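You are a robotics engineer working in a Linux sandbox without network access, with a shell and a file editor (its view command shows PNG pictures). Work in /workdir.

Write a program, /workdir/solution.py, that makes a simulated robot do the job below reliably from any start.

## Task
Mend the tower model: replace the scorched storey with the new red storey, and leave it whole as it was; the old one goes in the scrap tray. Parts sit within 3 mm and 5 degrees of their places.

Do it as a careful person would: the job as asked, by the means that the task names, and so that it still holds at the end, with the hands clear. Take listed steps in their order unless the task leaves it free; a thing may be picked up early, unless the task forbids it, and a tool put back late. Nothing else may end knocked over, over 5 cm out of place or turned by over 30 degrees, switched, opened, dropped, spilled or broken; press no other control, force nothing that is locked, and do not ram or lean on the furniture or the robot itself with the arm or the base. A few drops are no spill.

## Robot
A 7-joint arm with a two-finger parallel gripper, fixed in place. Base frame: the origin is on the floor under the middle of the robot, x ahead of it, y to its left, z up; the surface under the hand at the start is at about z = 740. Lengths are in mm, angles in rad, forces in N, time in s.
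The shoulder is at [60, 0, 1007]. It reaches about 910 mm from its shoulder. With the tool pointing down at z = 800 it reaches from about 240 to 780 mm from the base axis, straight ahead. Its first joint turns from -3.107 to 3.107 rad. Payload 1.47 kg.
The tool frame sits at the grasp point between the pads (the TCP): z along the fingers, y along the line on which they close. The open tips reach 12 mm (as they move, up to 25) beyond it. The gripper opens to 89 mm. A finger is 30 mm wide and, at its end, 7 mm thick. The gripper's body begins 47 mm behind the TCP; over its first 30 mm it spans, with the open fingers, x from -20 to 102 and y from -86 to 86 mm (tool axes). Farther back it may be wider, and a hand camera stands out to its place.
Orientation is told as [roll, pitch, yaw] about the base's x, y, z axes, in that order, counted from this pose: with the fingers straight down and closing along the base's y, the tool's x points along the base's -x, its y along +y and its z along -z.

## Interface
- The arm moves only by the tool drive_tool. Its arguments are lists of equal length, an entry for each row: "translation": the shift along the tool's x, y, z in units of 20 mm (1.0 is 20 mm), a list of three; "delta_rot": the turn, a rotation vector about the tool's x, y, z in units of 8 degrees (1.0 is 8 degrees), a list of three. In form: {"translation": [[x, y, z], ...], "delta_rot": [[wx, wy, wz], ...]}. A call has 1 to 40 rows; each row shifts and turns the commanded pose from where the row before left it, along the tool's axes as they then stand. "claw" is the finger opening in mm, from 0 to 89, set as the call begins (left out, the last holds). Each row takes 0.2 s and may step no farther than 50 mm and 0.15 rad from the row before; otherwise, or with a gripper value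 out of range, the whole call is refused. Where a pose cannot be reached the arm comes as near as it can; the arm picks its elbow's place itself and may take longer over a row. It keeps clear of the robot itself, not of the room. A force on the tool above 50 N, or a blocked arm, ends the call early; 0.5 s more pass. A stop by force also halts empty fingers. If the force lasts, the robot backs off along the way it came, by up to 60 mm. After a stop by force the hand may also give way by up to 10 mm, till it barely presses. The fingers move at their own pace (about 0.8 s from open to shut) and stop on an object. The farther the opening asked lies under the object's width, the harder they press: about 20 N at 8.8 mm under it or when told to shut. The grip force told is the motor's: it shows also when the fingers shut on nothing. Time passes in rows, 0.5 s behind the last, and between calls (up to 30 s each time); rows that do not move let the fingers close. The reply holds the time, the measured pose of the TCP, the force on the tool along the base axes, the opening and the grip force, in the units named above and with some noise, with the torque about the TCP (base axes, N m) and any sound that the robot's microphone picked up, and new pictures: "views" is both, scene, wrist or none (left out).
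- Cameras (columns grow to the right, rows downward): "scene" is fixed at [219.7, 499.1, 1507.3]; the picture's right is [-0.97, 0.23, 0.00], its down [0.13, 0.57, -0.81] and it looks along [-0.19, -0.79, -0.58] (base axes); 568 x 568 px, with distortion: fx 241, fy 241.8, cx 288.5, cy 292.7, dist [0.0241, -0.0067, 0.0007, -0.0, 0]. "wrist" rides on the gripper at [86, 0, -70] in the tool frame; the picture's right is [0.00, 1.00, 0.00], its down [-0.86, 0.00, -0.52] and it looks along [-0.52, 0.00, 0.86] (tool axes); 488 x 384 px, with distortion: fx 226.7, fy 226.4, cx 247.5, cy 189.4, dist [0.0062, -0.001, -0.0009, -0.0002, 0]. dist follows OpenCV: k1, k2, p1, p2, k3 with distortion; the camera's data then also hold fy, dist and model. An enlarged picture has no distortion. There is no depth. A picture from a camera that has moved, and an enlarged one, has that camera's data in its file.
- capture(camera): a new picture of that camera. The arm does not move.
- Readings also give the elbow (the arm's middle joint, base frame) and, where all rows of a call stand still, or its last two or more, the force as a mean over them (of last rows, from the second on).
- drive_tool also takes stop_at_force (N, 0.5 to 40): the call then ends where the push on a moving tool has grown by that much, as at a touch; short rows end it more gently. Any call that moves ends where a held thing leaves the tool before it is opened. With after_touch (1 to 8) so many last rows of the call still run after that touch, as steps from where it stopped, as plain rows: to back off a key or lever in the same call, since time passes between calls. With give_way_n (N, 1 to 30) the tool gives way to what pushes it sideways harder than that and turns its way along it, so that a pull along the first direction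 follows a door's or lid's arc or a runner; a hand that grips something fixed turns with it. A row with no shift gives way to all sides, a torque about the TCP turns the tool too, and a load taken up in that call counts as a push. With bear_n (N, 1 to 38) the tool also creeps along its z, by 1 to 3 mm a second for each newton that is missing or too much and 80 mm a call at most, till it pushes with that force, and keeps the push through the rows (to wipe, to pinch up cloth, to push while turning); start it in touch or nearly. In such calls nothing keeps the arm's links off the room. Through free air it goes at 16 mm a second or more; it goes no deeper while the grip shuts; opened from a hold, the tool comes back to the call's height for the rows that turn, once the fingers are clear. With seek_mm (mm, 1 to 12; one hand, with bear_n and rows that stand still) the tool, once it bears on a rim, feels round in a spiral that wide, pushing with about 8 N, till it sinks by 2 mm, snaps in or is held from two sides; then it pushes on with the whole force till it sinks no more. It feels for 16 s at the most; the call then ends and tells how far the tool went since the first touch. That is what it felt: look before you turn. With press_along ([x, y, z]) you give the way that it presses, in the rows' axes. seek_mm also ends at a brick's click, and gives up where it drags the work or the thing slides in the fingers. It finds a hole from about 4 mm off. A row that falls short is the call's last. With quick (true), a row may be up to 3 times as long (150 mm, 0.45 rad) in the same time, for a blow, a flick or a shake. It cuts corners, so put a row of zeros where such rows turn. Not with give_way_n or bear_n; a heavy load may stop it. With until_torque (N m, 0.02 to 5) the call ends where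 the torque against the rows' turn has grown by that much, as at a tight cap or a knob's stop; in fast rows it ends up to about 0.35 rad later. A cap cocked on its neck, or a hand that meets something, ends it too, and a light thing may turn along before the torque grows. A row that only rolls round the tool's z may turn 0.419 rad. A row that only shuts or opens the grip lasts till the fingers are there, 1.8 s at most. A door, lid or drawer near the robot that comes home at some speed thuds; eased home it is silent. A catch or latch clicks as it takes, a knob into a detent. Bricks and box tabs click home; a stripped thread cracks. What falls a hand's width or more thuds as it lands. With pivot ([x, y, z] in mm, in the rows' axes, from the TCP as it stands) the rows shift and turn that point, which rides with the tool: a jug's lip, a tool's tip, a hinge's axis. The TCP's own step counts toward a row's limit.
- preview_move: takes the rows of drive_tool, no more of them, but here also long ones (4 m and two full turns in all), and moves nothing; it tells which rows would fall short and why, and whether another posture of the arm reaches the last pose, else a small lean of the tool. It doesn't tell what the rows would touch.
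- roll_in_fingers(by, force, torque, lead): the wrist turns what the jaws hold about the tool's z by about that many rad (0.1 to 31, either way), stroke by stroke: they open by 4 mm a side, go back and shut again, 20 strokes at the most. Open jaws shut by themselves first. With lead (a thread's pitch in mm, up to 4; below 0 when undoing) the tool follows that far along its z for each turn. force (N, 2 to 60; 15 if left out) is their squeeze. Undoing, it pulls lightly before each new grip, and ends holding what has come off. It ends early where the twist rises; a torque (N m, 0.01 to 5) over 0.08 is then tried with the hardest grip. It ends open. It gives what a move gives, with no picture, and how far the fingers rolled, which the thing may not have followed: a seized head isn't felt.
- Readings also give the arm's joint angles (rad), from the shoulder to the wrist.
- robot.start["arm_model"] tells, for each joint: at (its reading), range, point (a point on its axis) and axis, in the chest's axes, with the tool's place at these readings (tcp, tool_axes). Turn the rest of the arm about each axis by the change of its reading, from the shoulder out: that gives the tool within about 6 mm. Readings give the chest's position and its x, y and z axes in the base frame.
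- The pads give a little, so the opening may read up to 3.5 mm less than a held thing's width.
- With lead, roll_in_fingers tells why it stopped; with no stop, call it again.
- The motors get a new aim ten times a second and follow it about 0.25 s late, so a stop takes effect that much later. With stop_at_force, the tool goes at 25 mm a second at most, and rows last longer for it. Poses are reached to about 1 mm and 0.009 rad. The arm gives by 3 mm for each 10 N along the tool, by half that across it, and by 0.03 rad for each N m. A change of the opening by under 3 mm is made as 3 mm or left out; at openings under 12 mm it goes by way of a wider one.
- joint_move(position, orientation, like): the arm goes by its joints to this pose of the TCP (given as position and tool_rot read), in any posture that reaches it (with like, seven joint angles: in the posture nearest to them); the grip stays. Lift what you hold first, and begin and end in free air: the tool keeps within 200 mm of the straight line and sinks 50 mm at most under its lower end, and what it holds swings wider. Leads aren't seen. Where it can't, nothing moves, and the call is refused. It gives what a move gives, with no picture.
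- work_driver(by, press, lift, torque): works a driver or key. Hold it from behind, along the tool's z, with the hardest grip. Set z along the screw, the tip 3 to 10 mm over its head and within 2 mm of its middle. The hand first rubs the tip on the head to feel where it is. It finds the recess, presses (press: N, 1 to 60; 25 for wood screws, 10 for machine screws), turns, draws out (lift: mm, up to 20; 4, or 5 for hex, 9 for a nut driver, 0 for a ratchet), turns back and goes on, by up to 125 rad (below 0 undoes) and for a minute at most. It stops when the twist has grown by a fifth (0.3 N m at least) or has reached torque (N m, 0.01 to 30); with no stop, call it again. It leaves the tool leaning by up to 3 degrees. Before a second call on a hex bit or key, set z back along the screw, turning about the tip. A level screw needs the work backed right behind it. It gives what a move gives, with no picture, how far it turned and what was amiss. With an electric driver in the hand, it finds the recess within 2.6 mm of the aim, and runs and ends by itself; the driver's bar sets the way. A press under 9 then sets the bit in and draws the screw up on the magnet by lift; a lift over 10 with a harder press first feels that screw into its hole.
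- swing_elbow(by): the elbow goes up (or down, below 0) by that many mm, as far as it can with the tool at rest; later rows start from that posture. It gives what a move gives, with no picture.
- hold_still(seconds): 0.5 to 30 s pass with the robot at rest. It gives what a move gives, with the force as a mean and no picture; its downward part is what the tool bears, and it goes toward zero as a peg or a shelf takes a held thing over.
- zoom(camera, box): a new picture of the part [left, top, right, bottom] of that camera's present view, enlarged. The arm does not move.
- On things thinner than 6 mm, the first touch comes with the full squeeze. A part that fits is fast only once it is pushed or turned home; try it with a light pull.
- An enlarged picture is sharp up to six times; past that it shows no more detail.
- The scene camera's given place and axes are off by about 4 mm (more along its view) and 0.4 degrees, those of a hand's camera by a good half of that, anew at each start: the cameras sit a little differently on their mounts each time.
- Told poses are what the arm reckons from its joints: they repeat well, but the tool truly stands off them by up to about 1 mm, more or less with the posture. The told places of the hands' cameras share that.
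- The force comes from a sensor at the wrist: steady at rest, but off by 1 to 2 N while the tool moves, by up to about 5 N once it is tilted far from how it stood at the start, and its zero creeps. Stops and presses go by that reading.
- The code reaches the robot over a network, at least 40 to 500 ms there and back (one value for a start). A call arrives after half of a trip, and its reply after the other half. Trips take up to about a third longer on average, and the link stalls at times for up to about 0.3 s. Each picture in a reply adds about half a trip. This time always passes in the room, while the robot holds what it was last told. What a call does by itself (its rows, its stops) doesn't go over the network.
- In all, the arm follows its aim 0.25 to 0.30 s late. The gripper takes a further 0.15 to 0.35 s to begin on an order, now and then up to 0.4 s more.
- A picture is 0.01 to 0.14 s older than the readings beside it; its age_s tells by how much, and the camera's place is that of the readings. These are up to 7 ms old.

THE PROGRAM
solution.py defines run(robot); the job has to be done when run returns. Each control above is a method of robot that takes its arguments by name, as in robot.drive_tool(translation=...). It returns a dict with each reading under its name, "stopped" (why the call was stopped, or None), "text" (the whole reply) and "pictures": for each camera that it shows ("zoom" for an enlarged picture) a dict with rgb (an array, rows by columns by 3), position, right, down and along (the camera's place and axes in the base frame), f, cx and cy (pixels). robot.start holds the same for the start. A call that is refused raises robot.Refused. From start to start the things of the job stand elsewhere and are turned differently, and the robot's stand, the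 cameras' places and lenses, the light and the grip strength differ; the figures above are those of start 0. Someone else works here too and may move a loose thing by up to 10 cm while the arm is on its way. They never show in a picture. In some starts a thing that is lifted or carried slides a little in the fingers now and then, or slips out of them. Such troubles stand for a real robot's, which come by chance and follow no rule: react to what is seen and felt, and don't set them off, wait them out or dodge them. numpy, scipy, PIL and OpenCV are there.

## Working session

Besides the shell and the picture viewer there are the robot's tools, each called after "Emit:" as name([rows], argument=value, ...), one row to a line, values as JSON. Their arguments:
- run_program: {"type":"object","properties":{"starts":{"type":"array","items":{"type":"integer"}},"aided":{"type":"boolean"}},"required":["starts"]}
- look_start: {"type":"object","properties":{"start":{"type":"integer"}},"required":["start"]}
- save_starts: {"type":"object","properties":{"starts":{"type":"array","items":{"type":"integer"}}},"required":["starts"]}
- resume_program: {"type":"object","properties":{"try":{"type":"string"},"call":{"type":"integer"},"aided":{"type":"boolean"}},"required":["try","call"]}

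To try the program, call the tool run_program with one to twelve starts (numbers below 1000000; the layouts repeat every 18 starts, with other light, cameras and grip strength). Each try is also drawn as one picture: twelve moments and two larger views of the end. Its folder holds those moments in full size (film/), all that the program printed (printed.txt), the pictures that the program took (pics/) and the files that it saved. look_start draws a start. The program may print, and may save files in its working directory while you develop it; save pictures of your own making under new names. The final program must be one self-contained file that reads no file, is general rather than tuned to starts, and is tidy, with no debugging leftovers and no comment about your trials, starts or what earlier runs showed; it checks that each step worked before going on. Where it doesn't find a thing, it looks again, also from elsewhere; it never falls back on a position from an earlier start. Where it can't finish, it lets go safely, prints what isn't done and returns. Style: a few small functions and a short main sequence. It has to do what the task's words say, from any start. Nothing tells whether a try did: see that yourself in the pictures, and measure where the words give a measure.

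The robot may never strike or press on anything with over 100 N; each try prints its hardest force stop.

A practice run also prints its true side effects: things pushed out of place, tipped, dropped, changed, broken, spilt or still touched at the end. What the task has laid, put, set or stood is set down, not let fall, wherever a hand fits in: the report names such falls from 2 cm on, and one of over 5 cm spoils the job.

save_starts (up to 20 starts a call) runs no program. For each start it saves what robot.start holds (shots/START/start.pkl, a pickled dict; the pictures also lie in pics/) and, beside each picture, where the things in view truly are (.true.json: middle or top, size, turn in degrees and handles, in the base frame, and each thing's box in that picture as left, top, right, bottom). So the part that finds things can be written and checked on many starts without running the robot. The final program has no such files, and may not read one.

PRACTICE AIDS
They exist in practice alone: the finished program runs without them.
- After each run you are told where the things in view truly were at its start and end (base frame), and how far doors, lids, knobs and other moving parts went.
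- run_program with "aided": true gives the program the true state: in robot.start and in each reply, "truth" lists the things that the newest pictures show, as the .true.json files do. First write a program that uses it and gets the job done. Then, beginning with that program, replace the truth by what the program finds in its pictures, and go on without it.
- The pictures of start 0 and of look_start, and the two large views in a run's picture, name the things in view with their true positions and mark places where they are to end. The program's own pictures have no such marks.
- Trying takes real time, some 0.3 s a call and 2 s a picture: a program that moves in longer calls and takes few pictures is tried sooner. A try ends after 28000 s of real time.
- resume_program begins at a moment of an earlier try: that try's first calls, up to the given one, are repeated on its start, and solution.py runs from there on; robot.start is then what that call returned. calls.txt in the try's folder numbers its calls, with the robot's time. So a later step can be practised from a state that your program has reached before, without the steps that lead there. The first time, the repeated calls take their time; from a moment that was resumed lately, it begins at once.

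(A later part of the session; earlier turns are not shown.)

View /workdir/pics/a.png

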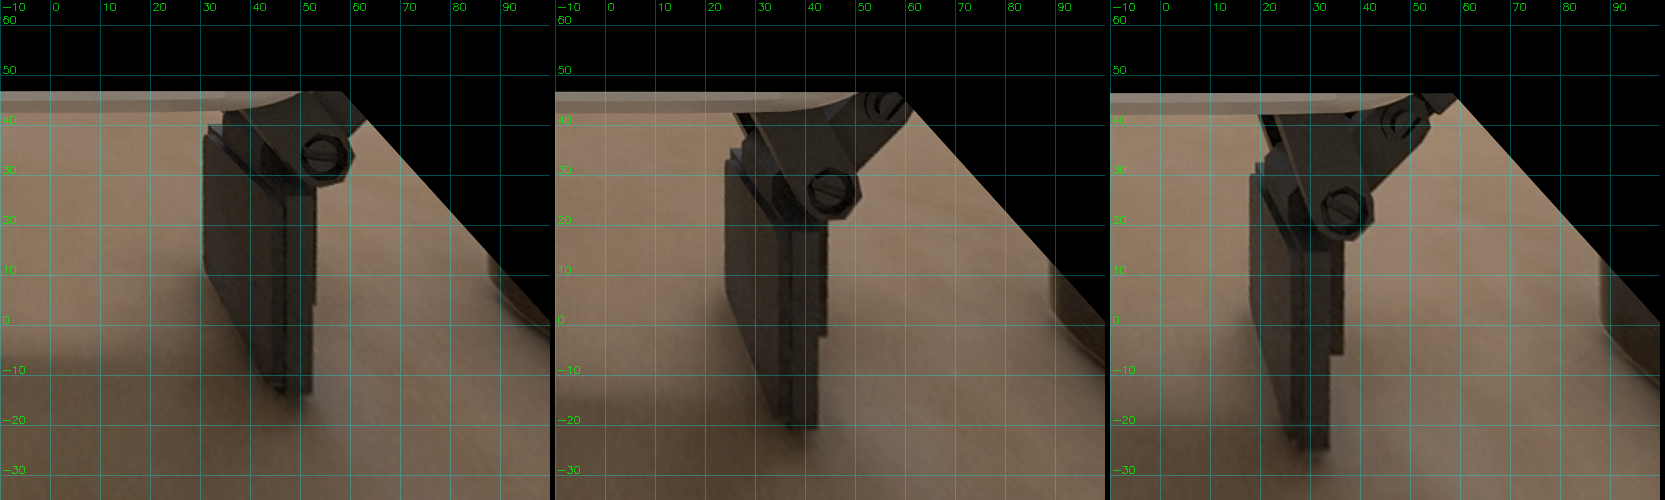

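```bash
cd /workdir && ls && cat lib0.py && cat body_aided0.py && cat geo.py && cat meas.py && cat mont.py
```

```text
body.py
body_aided0.py
colstat.py
geo.py
lib0.py
meas.py
meas2.py
meas3.py
mont.py
pics
runs
shots
show.py
solution.py
start0
import numpy as np, cv2, pickle
from scipy.spatial.transform import Rotation as Rot
D0=np.diag([-1.,1,-1])
def Rof(rpy): return Rot.from_euler('xyz',rpy).as_matrix()@D0
def rpyof(R): return Rot.from_matrix(R@D0).as_euler('xyz')
def Rz(a): return Rot.from_euler('z',a).as_matrix()
def Ry(a): return Rot.from_euler('y',a).as_matrix()
def tool(yaw,tilt=0):
    return Rz(yaw)@Ry(-tilt)@D0
def az(p): return np.arctan2(p[1],p[0]-60)
def unw(yaw,p): return az(p)+(yaw-az(p))%(2*np.pi)
LOG=open('moves.txt','w',buffering=1)
class Arm:
    def __init__(s,robot):
        s.r=robot; s.last=robot.start; s.p=np.array(s.last['position']); s.yaw=unw(s.last['tool_rot'][2],s.p); s.tilt=0; s.T={}; s.log=[]
        s.note(robot.start)
    def note(s,o,tag=''):
        for t in o.get('truth',[]) or []: s.T[t['name']]={**s.T.get(t['name'],{}),**t}
        if o.get('pictures'):
            s.log.append(dict(tag=tag,pictures=o['pictures'],truth=o.get('truth'),position=s.last['position'],tool_rot=s.last['tool_rot'],opening=s.last['opening']))
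        return o
    def go(s,p,yaw=None,tilt=0,step=40,tag='',rest=0,**k):
        p=np.array(p,float); yaw=s.yaw if yaw is None else unw(yaw,p)
        n=int(max(1,np.ceil(np.linalg.norm(p-s.p)/step),np.ceil((abs(yaw-s.yaw)+abs(tilt-s.tilt))/0.14)))
        P=[s.p+(p-s.p)*i/n for i in range(n+1)]; Rs=[tool(s.yaw+(yaw-s.yaw)*i/n,s.tilt+(tilt-s.tilt)*i/n) for i in range(n+1)]
        T=[(Rs[i].T@(P[i+1]-P[i])/20).tolist() for i in range(n)]+[[0,0,0]]*rest
        W=[(Rot.from_matrix(Rs[i].T@Rs[i+1]).as_rotvec()/np.radians(8)).tolist() for i in range(n)]+[[0,0,0]]*rest
        for i in range(0,len(T),40):
            o=s.r.drive_tool(translation=T[i:i+40],delta_rot=W[i:i+40],**k)
        s.last=o; s.p=p; s.yaw=yaw; s.tilt=tilt
        if o['stopped']: s.p=np.array(o['position'])
        print(tag,np.round(p,1),round(yaw,3),'->',o['time_s'],o['position'],o['tool_rot'],'F',o['wrist_force'],o['torque'],'op',o['opening'],o['gripper_force'],o['stopped'],o['joint angles'],[ (k,v) for k,v in o.items() if not k.startswith(('joints allow','stopped')) and k not in('stopped','text','time_s','position','tool_rot','wrist_force','torque','opening','gripper_force','joint angles','elbow','chest position','chest axes','pictures','truth')],file=LOG)
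        s.note(o,tag)
        return o
    def snap(s,tag,cam='wrist'): return s.note(s.r.capture(camera=cam),tag)
    def zoom(s,tag,box,cam='wrist'): return s.note(s.r.zoom(camera=cam,box=box),tag)
    def save(s): pickle.dump(s.log,open('log.pkl','wb'))
def proj(pic,P):
    d=np.asarray(P,float)-pic['position']; z=d@pic['along']
    return np.stack([pic['f']*(d@pic['right'])/z+pic['cx'],pic['f']*(d@pic['down'])/z+pic['cy']],-1)
def zoomat(a,tag,P,rad,cam='wrist'):
    pic=a.snap(tag,cam)['pictures'][cam]; uv=proj(pic,P); r=rad*pic['f']/np.linalg.norm(P-pic['position']); h,w=pic['rgb'].shape[:2]
    rx=r*w/h
    box=[max(0,uv[0]-rx),max(0,uv[1]-r),min(w,uv[0]+rx),min(h,uv[1]+r)]
    return a.zoom(tag,[int(b) for b in box],cam)
CLAW=0
def run(robot):
    a=Arm(robot); T=a.T
    try: main(a,T)
    finally: a.save()
def origin(t):
    y=np.radians(t['yaw']); p=np.array(t['centre'],float)
    if t['size'][1]>89: p+=5*np.array([-np.sin(y),np.cos(y),0])
    p[2]=t['foot_top_z'][0]; return p,y
def main(a,T):
    c,y0=origin(T['grey storey']); Y=y0-np.pi/2
    def at(x,y,z): p=c+Rz(y0)@[x,y,0]; p[2]=z; return p
    a.go([*a.p[:2],1120]); a.go(at(0,-150,1100),Y); a.go(at(0,-40,1030),Y,views='wrist',tag='look')
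    red=origin(T['red storey'])[0]
    spots=[at(x,y,740) for x,y in[(165,-40),(0,-180),(120,-180),(-120,-180),(240,-180),(-240,-180),(360,-180)]]
    spots=[s for s in spots if np.linalg.norm((s-red)[:2])>150]
    names=['model roof','white storey','blue storey','yellow storey','cream storey']
    G=27.5
    def state(n):
        t=T[n]; print('   TRUE',n,t['centre'],t['yaw'],t['tilt'],t['foot_top_z'],'rel',np.round(Rof(a.last['tool_rot']).T@(origin(t)[0]-a.last['position']),1),a.last['opening'],a.last['gripper_force'],a.last['time_s'],file=LOG)
    def pick(n,tilt=0):
        for i in range(3):
            p,y=origin(T[n]); a.go([*p[:2],max(a.p[2],p[2]+90)],y-np.pi/2,tilt,claw=76)
            a.go(p+[0,0,80],tilt=tilt,views='wrist',tag='hover '+n); state(n)
            if np.linalg.norm(origin(T[n])[0]-p)<2: break
            print('MOVED',n,p,T[n]['centre'],T[n]['yaw'])
        if T[n]['tilt']>30: raise Exception('tumbled')
        a.go(p+[0,0,G+abs(tilt)*10],tilt=tilt,step=20)
        a.go(a.p,tilt=tilt,claw=CLAW,tag='shut')
        o=a.go(a.p+[0,0,15],tilt=tilt,step=5,tag='lift')
        o=a.go(a.p+[0,0,25],tilt=tilt,step=15,views='wrist',tag='lifted '+n,rest=2); state(n)
        return o['opening']>45
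    def put(n,p,yaw,tilt=0):
        g=G+abs(tilt)*10
        if p[2]+70>a.p[2]: a.go([*a.p[:2],p[2]+70],tilt=tilt)
        a.go([*p[:2],a.p[2]],yaw,tilt,step=30)
        o=a.go(p+[0,0,g+25],tilt=tilt,step=30,views='wrist',tag='over '+n); state(n)
        if o['opening']<45: return False
        q=origin(T[n])[0]; off=q-o['position']
        if np.hypot(*off[:2])>2: print('SLID',n,off); a.go([*(p-off)[:2],a.p[2]],tilt=tilt)
        a.go(a.p-[0,0,35],tilt=tilt,step=3,stop_at_force=5,tag='down'); print(n[:3],'seat %.1f'%(a.p[2]-g-p[2]),end='; ')
        a.go(a.p,tilt=tilt,claw=72,tag='open')
        a.go(a.p+[0,0,55],tilt=tilt,step=20,views='wrist',tag='left '+n); state(n)
        return True
    def carry(n,p,yaw,tilt=0):
        for i in range(3):
            if pick(n,tilt) and put(n,p,yaw,tilt): return
            print('LOST',n,T[n],a.last['position']); a.go([*a.p[:2],1040],claw=80); a.go(at(0,-100,1100),Y,views='both',tag='lost'); state(n)
        raise Exception('lost')
    for k,(n,s) in enumerate(zip(names,spots)):
        carry(n,s,Y); a.go([*a.p[:2],942-31*k+60])
    t=T['scrap tray']; tray=np.array([*t.get('top',t.get('centre'))[:2],744])
    carry('scorched storey',tray,az(tray)+np.pi,-0.35); a.go([*a.p[:2],880],tilt=-0.35); a.go(at(100,-100,880),Y)
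    for k,n in enumerate(['red storey']+names[::-1]):
        carry(n,at(0,0,787+31*k),Y)
    a.go(at(0,-150,1060),Y,views='both',tag='end')
import numpy as np, cv2, pickle, json
def project(pic,P):
    P=np.asarray(P,float); d=P-pic['position']
    z=d@pic['along']; x=d@pic['right']/z; y=d@pic['down']/z
    if 'dist' in pic:
        k1,k2,p1,p2,k3=pic['dist']; r2=np.minimum(x*x+y*y,3); g=1+k1*r2+k2*r2*r2+k3*r2**3
        x,y=x*g+2*p1*x*y+p2*(r2+2*x*x),y*g+p1*(r2+2*y*y)+2*p2*x*y
    uv=np.stack([pic['f']*x+pic['cx'],pic.get('fy',pic['f'])*y+pic['cy']],-1)
    uv[z<1]=-1e4
    return uv
def ray(pic,uv):
    K=np.array([[pic['f'],0,pic['cx']],[0,pic.get('fy',pic['f']),pic['cy']],[0,0,1]])
    n=cv2.undistortPoints(np.array(uv,float).reshape(-1,1,2),K,np.array(pic.get('dist',np.zeros(5)),float)).reshape(-1,2)
    d=n[:,:1]*pic['right']+n[:,1:]*pic['down']+pic['along']
    return d/np.linalg.norm(d,axis=1,keepdims=True)
def onplane(pic,uv,z):
    d=ray(pic,uv); return pic['position']+d*((z-pic['position'][2])/d[:,2:])
def ortho(pic,c,yaw,z,half,res):
    g=np.arange(-half,half,res); X,Y=np.meshgrid(g,-g)
    P=np.stack([c[0]+X*np.cos(yaw)-Y*np.sin(yaw),c[1]+X*np.sin(yaw)+Y*np.cos(yaw),X*0+z],-1)
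    uv=project(pic,P).astype(np.float32)
    return cv2.remap(pic['rgb'],uv[...,0],uv[...,1],cv2.INTER_LINEAR)
def start(s):
    d=pickle.load(open(f'shots/{s}/start.pkl','rb')); T={}
    for c in('scene','wrist'):
        for t in json.load(open(f'shots/{s}/pics/000_{c}.true.json'))['things']: T[t['name']]=t
    return d,T
from geo import *
L=pickle.load(open('runs/007_start10/log.pkl','rb'))
Z=[e['pictures']['zoom'] for e in L if 'zoom' in e['pictures']]
W=[e['pictures']['wrist'] for e in L if 'wrist' in e['pictures']]
c=np.array([498.7,-357.1,0]); y0=np.radians(-135)
ex=np.array([np.cos(y0),np.sin(y0),0]); ey=np.array([-ex[1],ex[0],0]); ez=np.array([0,0,1.])
def rect(pic,o,u,v,ur,vr,res=0.2,grid=10):
    U,V=np.meshgrid(np.arange(*ur,res),np.arange(vr[1],vr[0],-res))
    uv=project(pic,o+U[...,None]*u+V[...,None]*v).astype(np.float32)
    im=cv2.remap(pic['rgb'],uv[...,0],uv[...,1],cv2.INTER_CUBIC)
    im=(255*(im/255.)**0.7).astype(np.uint8); g=im.copy()
    for k in range(int(np.ceil(ur[0]/grid))*grid,int(ur[1]),grid):
        q=int((k-ur[0])/res); cv2.line(g,(q,0),(q,2000),(0,255,255),1); cv2.putText(im,str(k),(q+2,10),0,.35,(0,255,0))
    for k in range(int(np.ceil(vr[0]/grid))*grid,int(vr[1]),grid):
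        q=int((vr[1]-k)/res); cv2.line(g,(0,q),(2000,q),(0,255,255),1); cv2.putText(im,str(k),(2,q-2),0,.35,(0,255,0))
    return (0.7*im+0.3*g).astype(np.uint8)
def save(ims,f='pics/a.png'):
    h=max(i.shape[0] for i in ims)
    cv2.imwrite(f,np.hstack([np.pad(i,((0,h-i.shape[0]),(0,5),(0,0))) for i in ims])[...,::-1])
if __name__=='__main__':
    L2=pickle.load(open('runs/003_start2/log.pkl','rb'))
    a=rect(Z[4],c+27*ex+942*ez,ey,ez,(-60,60),(-60,55))
    b=rect(Z[5],c+27*ex+818*ez,ey,ez,(-60,60),(-60,75))
    p=json.load(open('runs/002_start2/pics/008_zoom.json')); p={k:np.array(v) if isinstance(v,list) else v for k,v in p.items()}; p['rgb']=cv2.imread('runs/002_start2/pics/008_zoom.png')[...,::-1].copy()
    d=rect(p,c-40*ey+818*ez,ex,ez,(-40,40),(-70,45))
    save([a,b,d])
import sys,cv2,numpy as np
out=sys.argv[1]; cols=int(sys.argv[2]); sc=float(sys.argv[3])
ims=[cv2.imread(f) for f in sys.argv[4:]]
h=max(i.shape[0] for i in ims); w=max(i.shape[1] for i in ims)
P=[]
for i,f in zip(ims,sys.argv[4:]):
    c=np.zeros((h,w,3),np.uint8); c[:i.shape[0],:i.shape[1]]=i
    c=cv2.resize(c,None,fx=sc,fy=sc,interpolation=cv2.INTER_CUBIC if sc>1 else cv2.INTER_AREA)
    cv2.putText(c,'/'.join(f.split('/')[-3::2]),(3,12),0,0.4,(0,255,255),1); P.append(c)
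while len(P)%cols: P.append(P[0]*0)
cv2.imwrite(out,np.vstack([np.hstack(P[i:i+cols]) for i in range(0,len(P),cols)]))
```

```bash
cd /workdir && ls runs shots/0 shots/0/pics && cat shots/0/pics/*wrist*.true.json | head -120
```

```text
runs:
002_start2
003_start2
004_start0
005_start0
005_start1
005_start2
005_start3
005_start4
005_start5
006_start10
006_start11
006_start12
006_start13
006_start14
006_start15
006_start16
006_start17
006_start6
006_start7
006_start8
006_start9
007_start10
007_start5
008_start10

shots/0:
pics
start.pkl

shots/0/pics:
000_scene.json
000_scene.png
000_scene.true.json
000_wrist.json
000_wrist.png
000_wrist.true.json
{"time_s": 0.0, "things": [{"name": "grey storey", "centre": [534.0, -463.0, 775.0], "size": [54.0, 80.0, 39.0], "yaw": -135.0, "tilt": 0, "foot_top_z": [756.0, 795.0], "box": [149, 162, 192, 189]}, {"name": "red storey", "centre": [607.0, -264.0, 759.0], "size": [54.0, 80.0, 39.0], "yaw": -27.0, "tilt": 0, "foot_top_z": [740.0, 779.0], "box": [238, 189, 276, 222]}, {"name": "cream storey", "centre": [530.0, -460.0, 837.0], "size": [54.0, 90.0, 39.0], "yaw": -135.0, "tilt": 0, "foot_top_z": [818.0, 857.0], "box": [137, 174, 186, 207]}, {"name": "yellow storey", "centre": [534.0, -463.0, 868.0], "size": [54.0, 80.0, 39.0], "yaw": -135.0, "tilt": 0, "foot_top_z": [849.0, 888.0], "box": [131, 183, 182, 215]}, {"name": "blue storey", "centre": [530.0, -460.0, 899.0], "size": [54.0, 90.0, 39.0], "yaw": -135.0, "tilt": 0, "foot_top_z": [880.0, 919.0], "box": [123, 190, 178, 226]}, {"name": "white storey", "centre": [534.0, -463.0, 930.0], "size": [54.0, 80.0, 39.0], "yaw": -135.0, "tilt": 0, "foot_top_z": [911.0, 950.0], "box": [114, 201, 174, 238]}, {"name": "model roof", "centre": [534.0, -463.0, 964.0], "size": [54.0, 88.0, 44.0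], "yaw": -135.0, "tilt": 0, "foot_top_z": [942.0, 986.0], "box": [109, 211, 170, 251]}, {"name": "scorched storey", "centre": [534.0, -463.0, 806.0], "size": [54.0, 80.0, 39.0], "yaw": -135.0, "tilt": 0, "foot_top_z": [787.0, 826.0], "box": [145, 168, 189, 195]}, {"name": "scrap tray", "top": [339.0, -735.0, 744.0], "size": [132.0, 122.0], "yaw": -135.0}]}
```

```bash
cd /workdir && python mont.py pics/a.png 4 0.9 $(for s in 0 1 2 3 4 5 6 7 8 9 10 11; do echo shots/$s/pics/000_wrist.png; done) && ls runs/007_start10 runs/007_start10/pics runs/006_start10/pics | head -100
```

```text
runs/006_start10/pics:
000_scene.json
000_scene.png
000_wrist.json
000_wrist.png
004_wrist.json
004_wrist.png
006_wrist.json
006_wrist.png
011_wrist.json
011_wrist.png
014_wrist.json
014_wrist.png
018_wrist.json
018_wrist.png
022_wrist.json
022_wrist.png
027_wrist.json
027_wrist.png
029_wrist.json
029_wrist.png
033_wrist.json
033_wrist.png
037_wrist.json
037_wrist.png
043_wrist.json
043_wrist.png
045_wrist.json
045_wrist.png
051_wrist.json
051_wrist.png
055_wrist.json
055_wrist.png
060_wrist.json
060_wrist.png
062_wrist.json
062_wrist.png
068_wrist.json
068_wrist.png
071_wrist.json
071_wrist.png
076_wrist.json
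076_wrist.png
079_wrist.json
079_wrist.png
083_wrist.json
083_wrist.png
087_wrist.json
087_wrist.png
091_wrist.json
091_wrist.png
094_wrist.json
094_wrist.png
096_scene.json
096_scene.png
096_wrist.json
096_wrist.png
098_wrist.json
098_wrist.png
101_wrist.json
101_wrist.png

runs/007_start10:
calls.txt
film
film.png
log.pkl
moves.txt
pics
printed.txt
solution.py

runs/007_start10/pics:
000_scene.json
000_scene.png
000_wrist.json
000_wrist.png
003_wrist.json
003_wrist.png
004_zoom.json
004_zoom.png
006_wrist.json
006_wrist.png
008_zoom.json
008_zoom.png
010_wrist.json
010_wrist.png
011_zoom.json
011_zoom.png
016_wrist.json
016_wrist.png
017_zoom.json
017_zoom.png
019_wrist.json
019_wrist.png
020_zoom.json
020_zoom.png
023_wrist.json
023_wrist.png
024_zoom.json
```

View /workdir/pics/a.png

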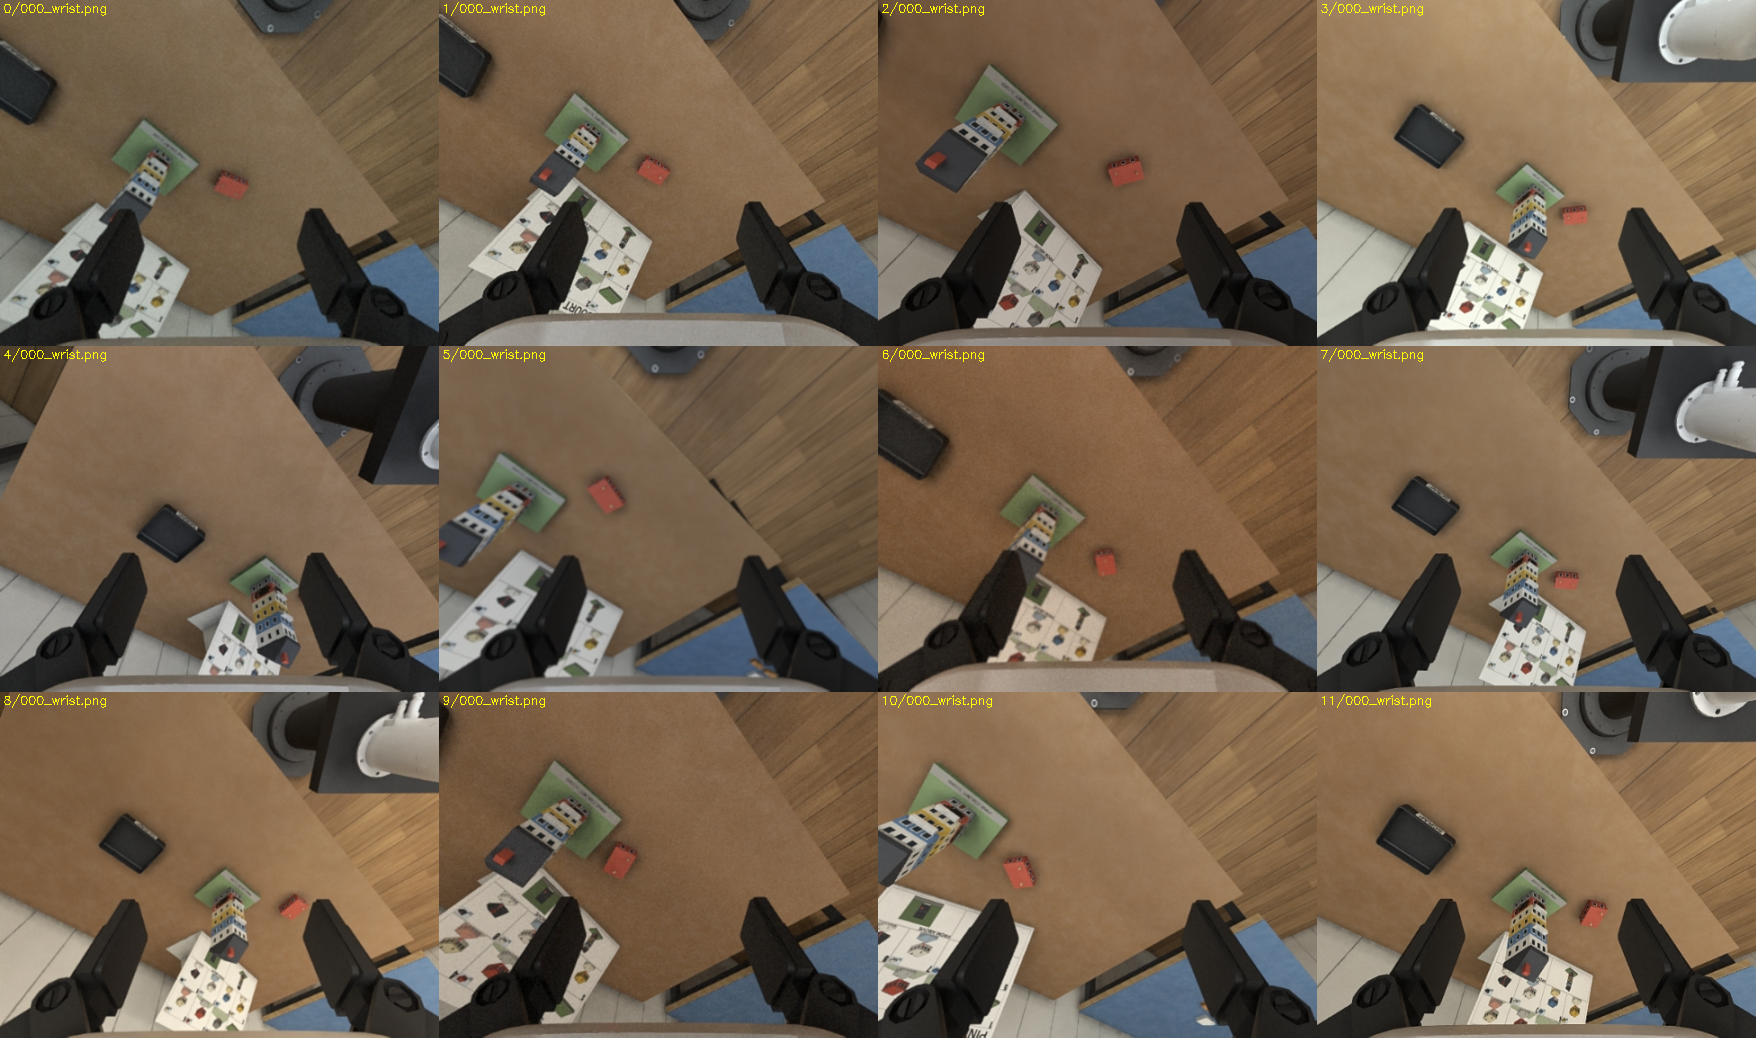

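```bash
cd /workdir && python mont.py pics/a.png 4 0.9 $(ls runs/007_start10/pics/*zoom.png | head -16) && python mont.py pics/b.png 5 0.72 $(ls runs/006_start12/pics/*wrist.png | head -60 | tail -25)
```

```text
(no output)
```

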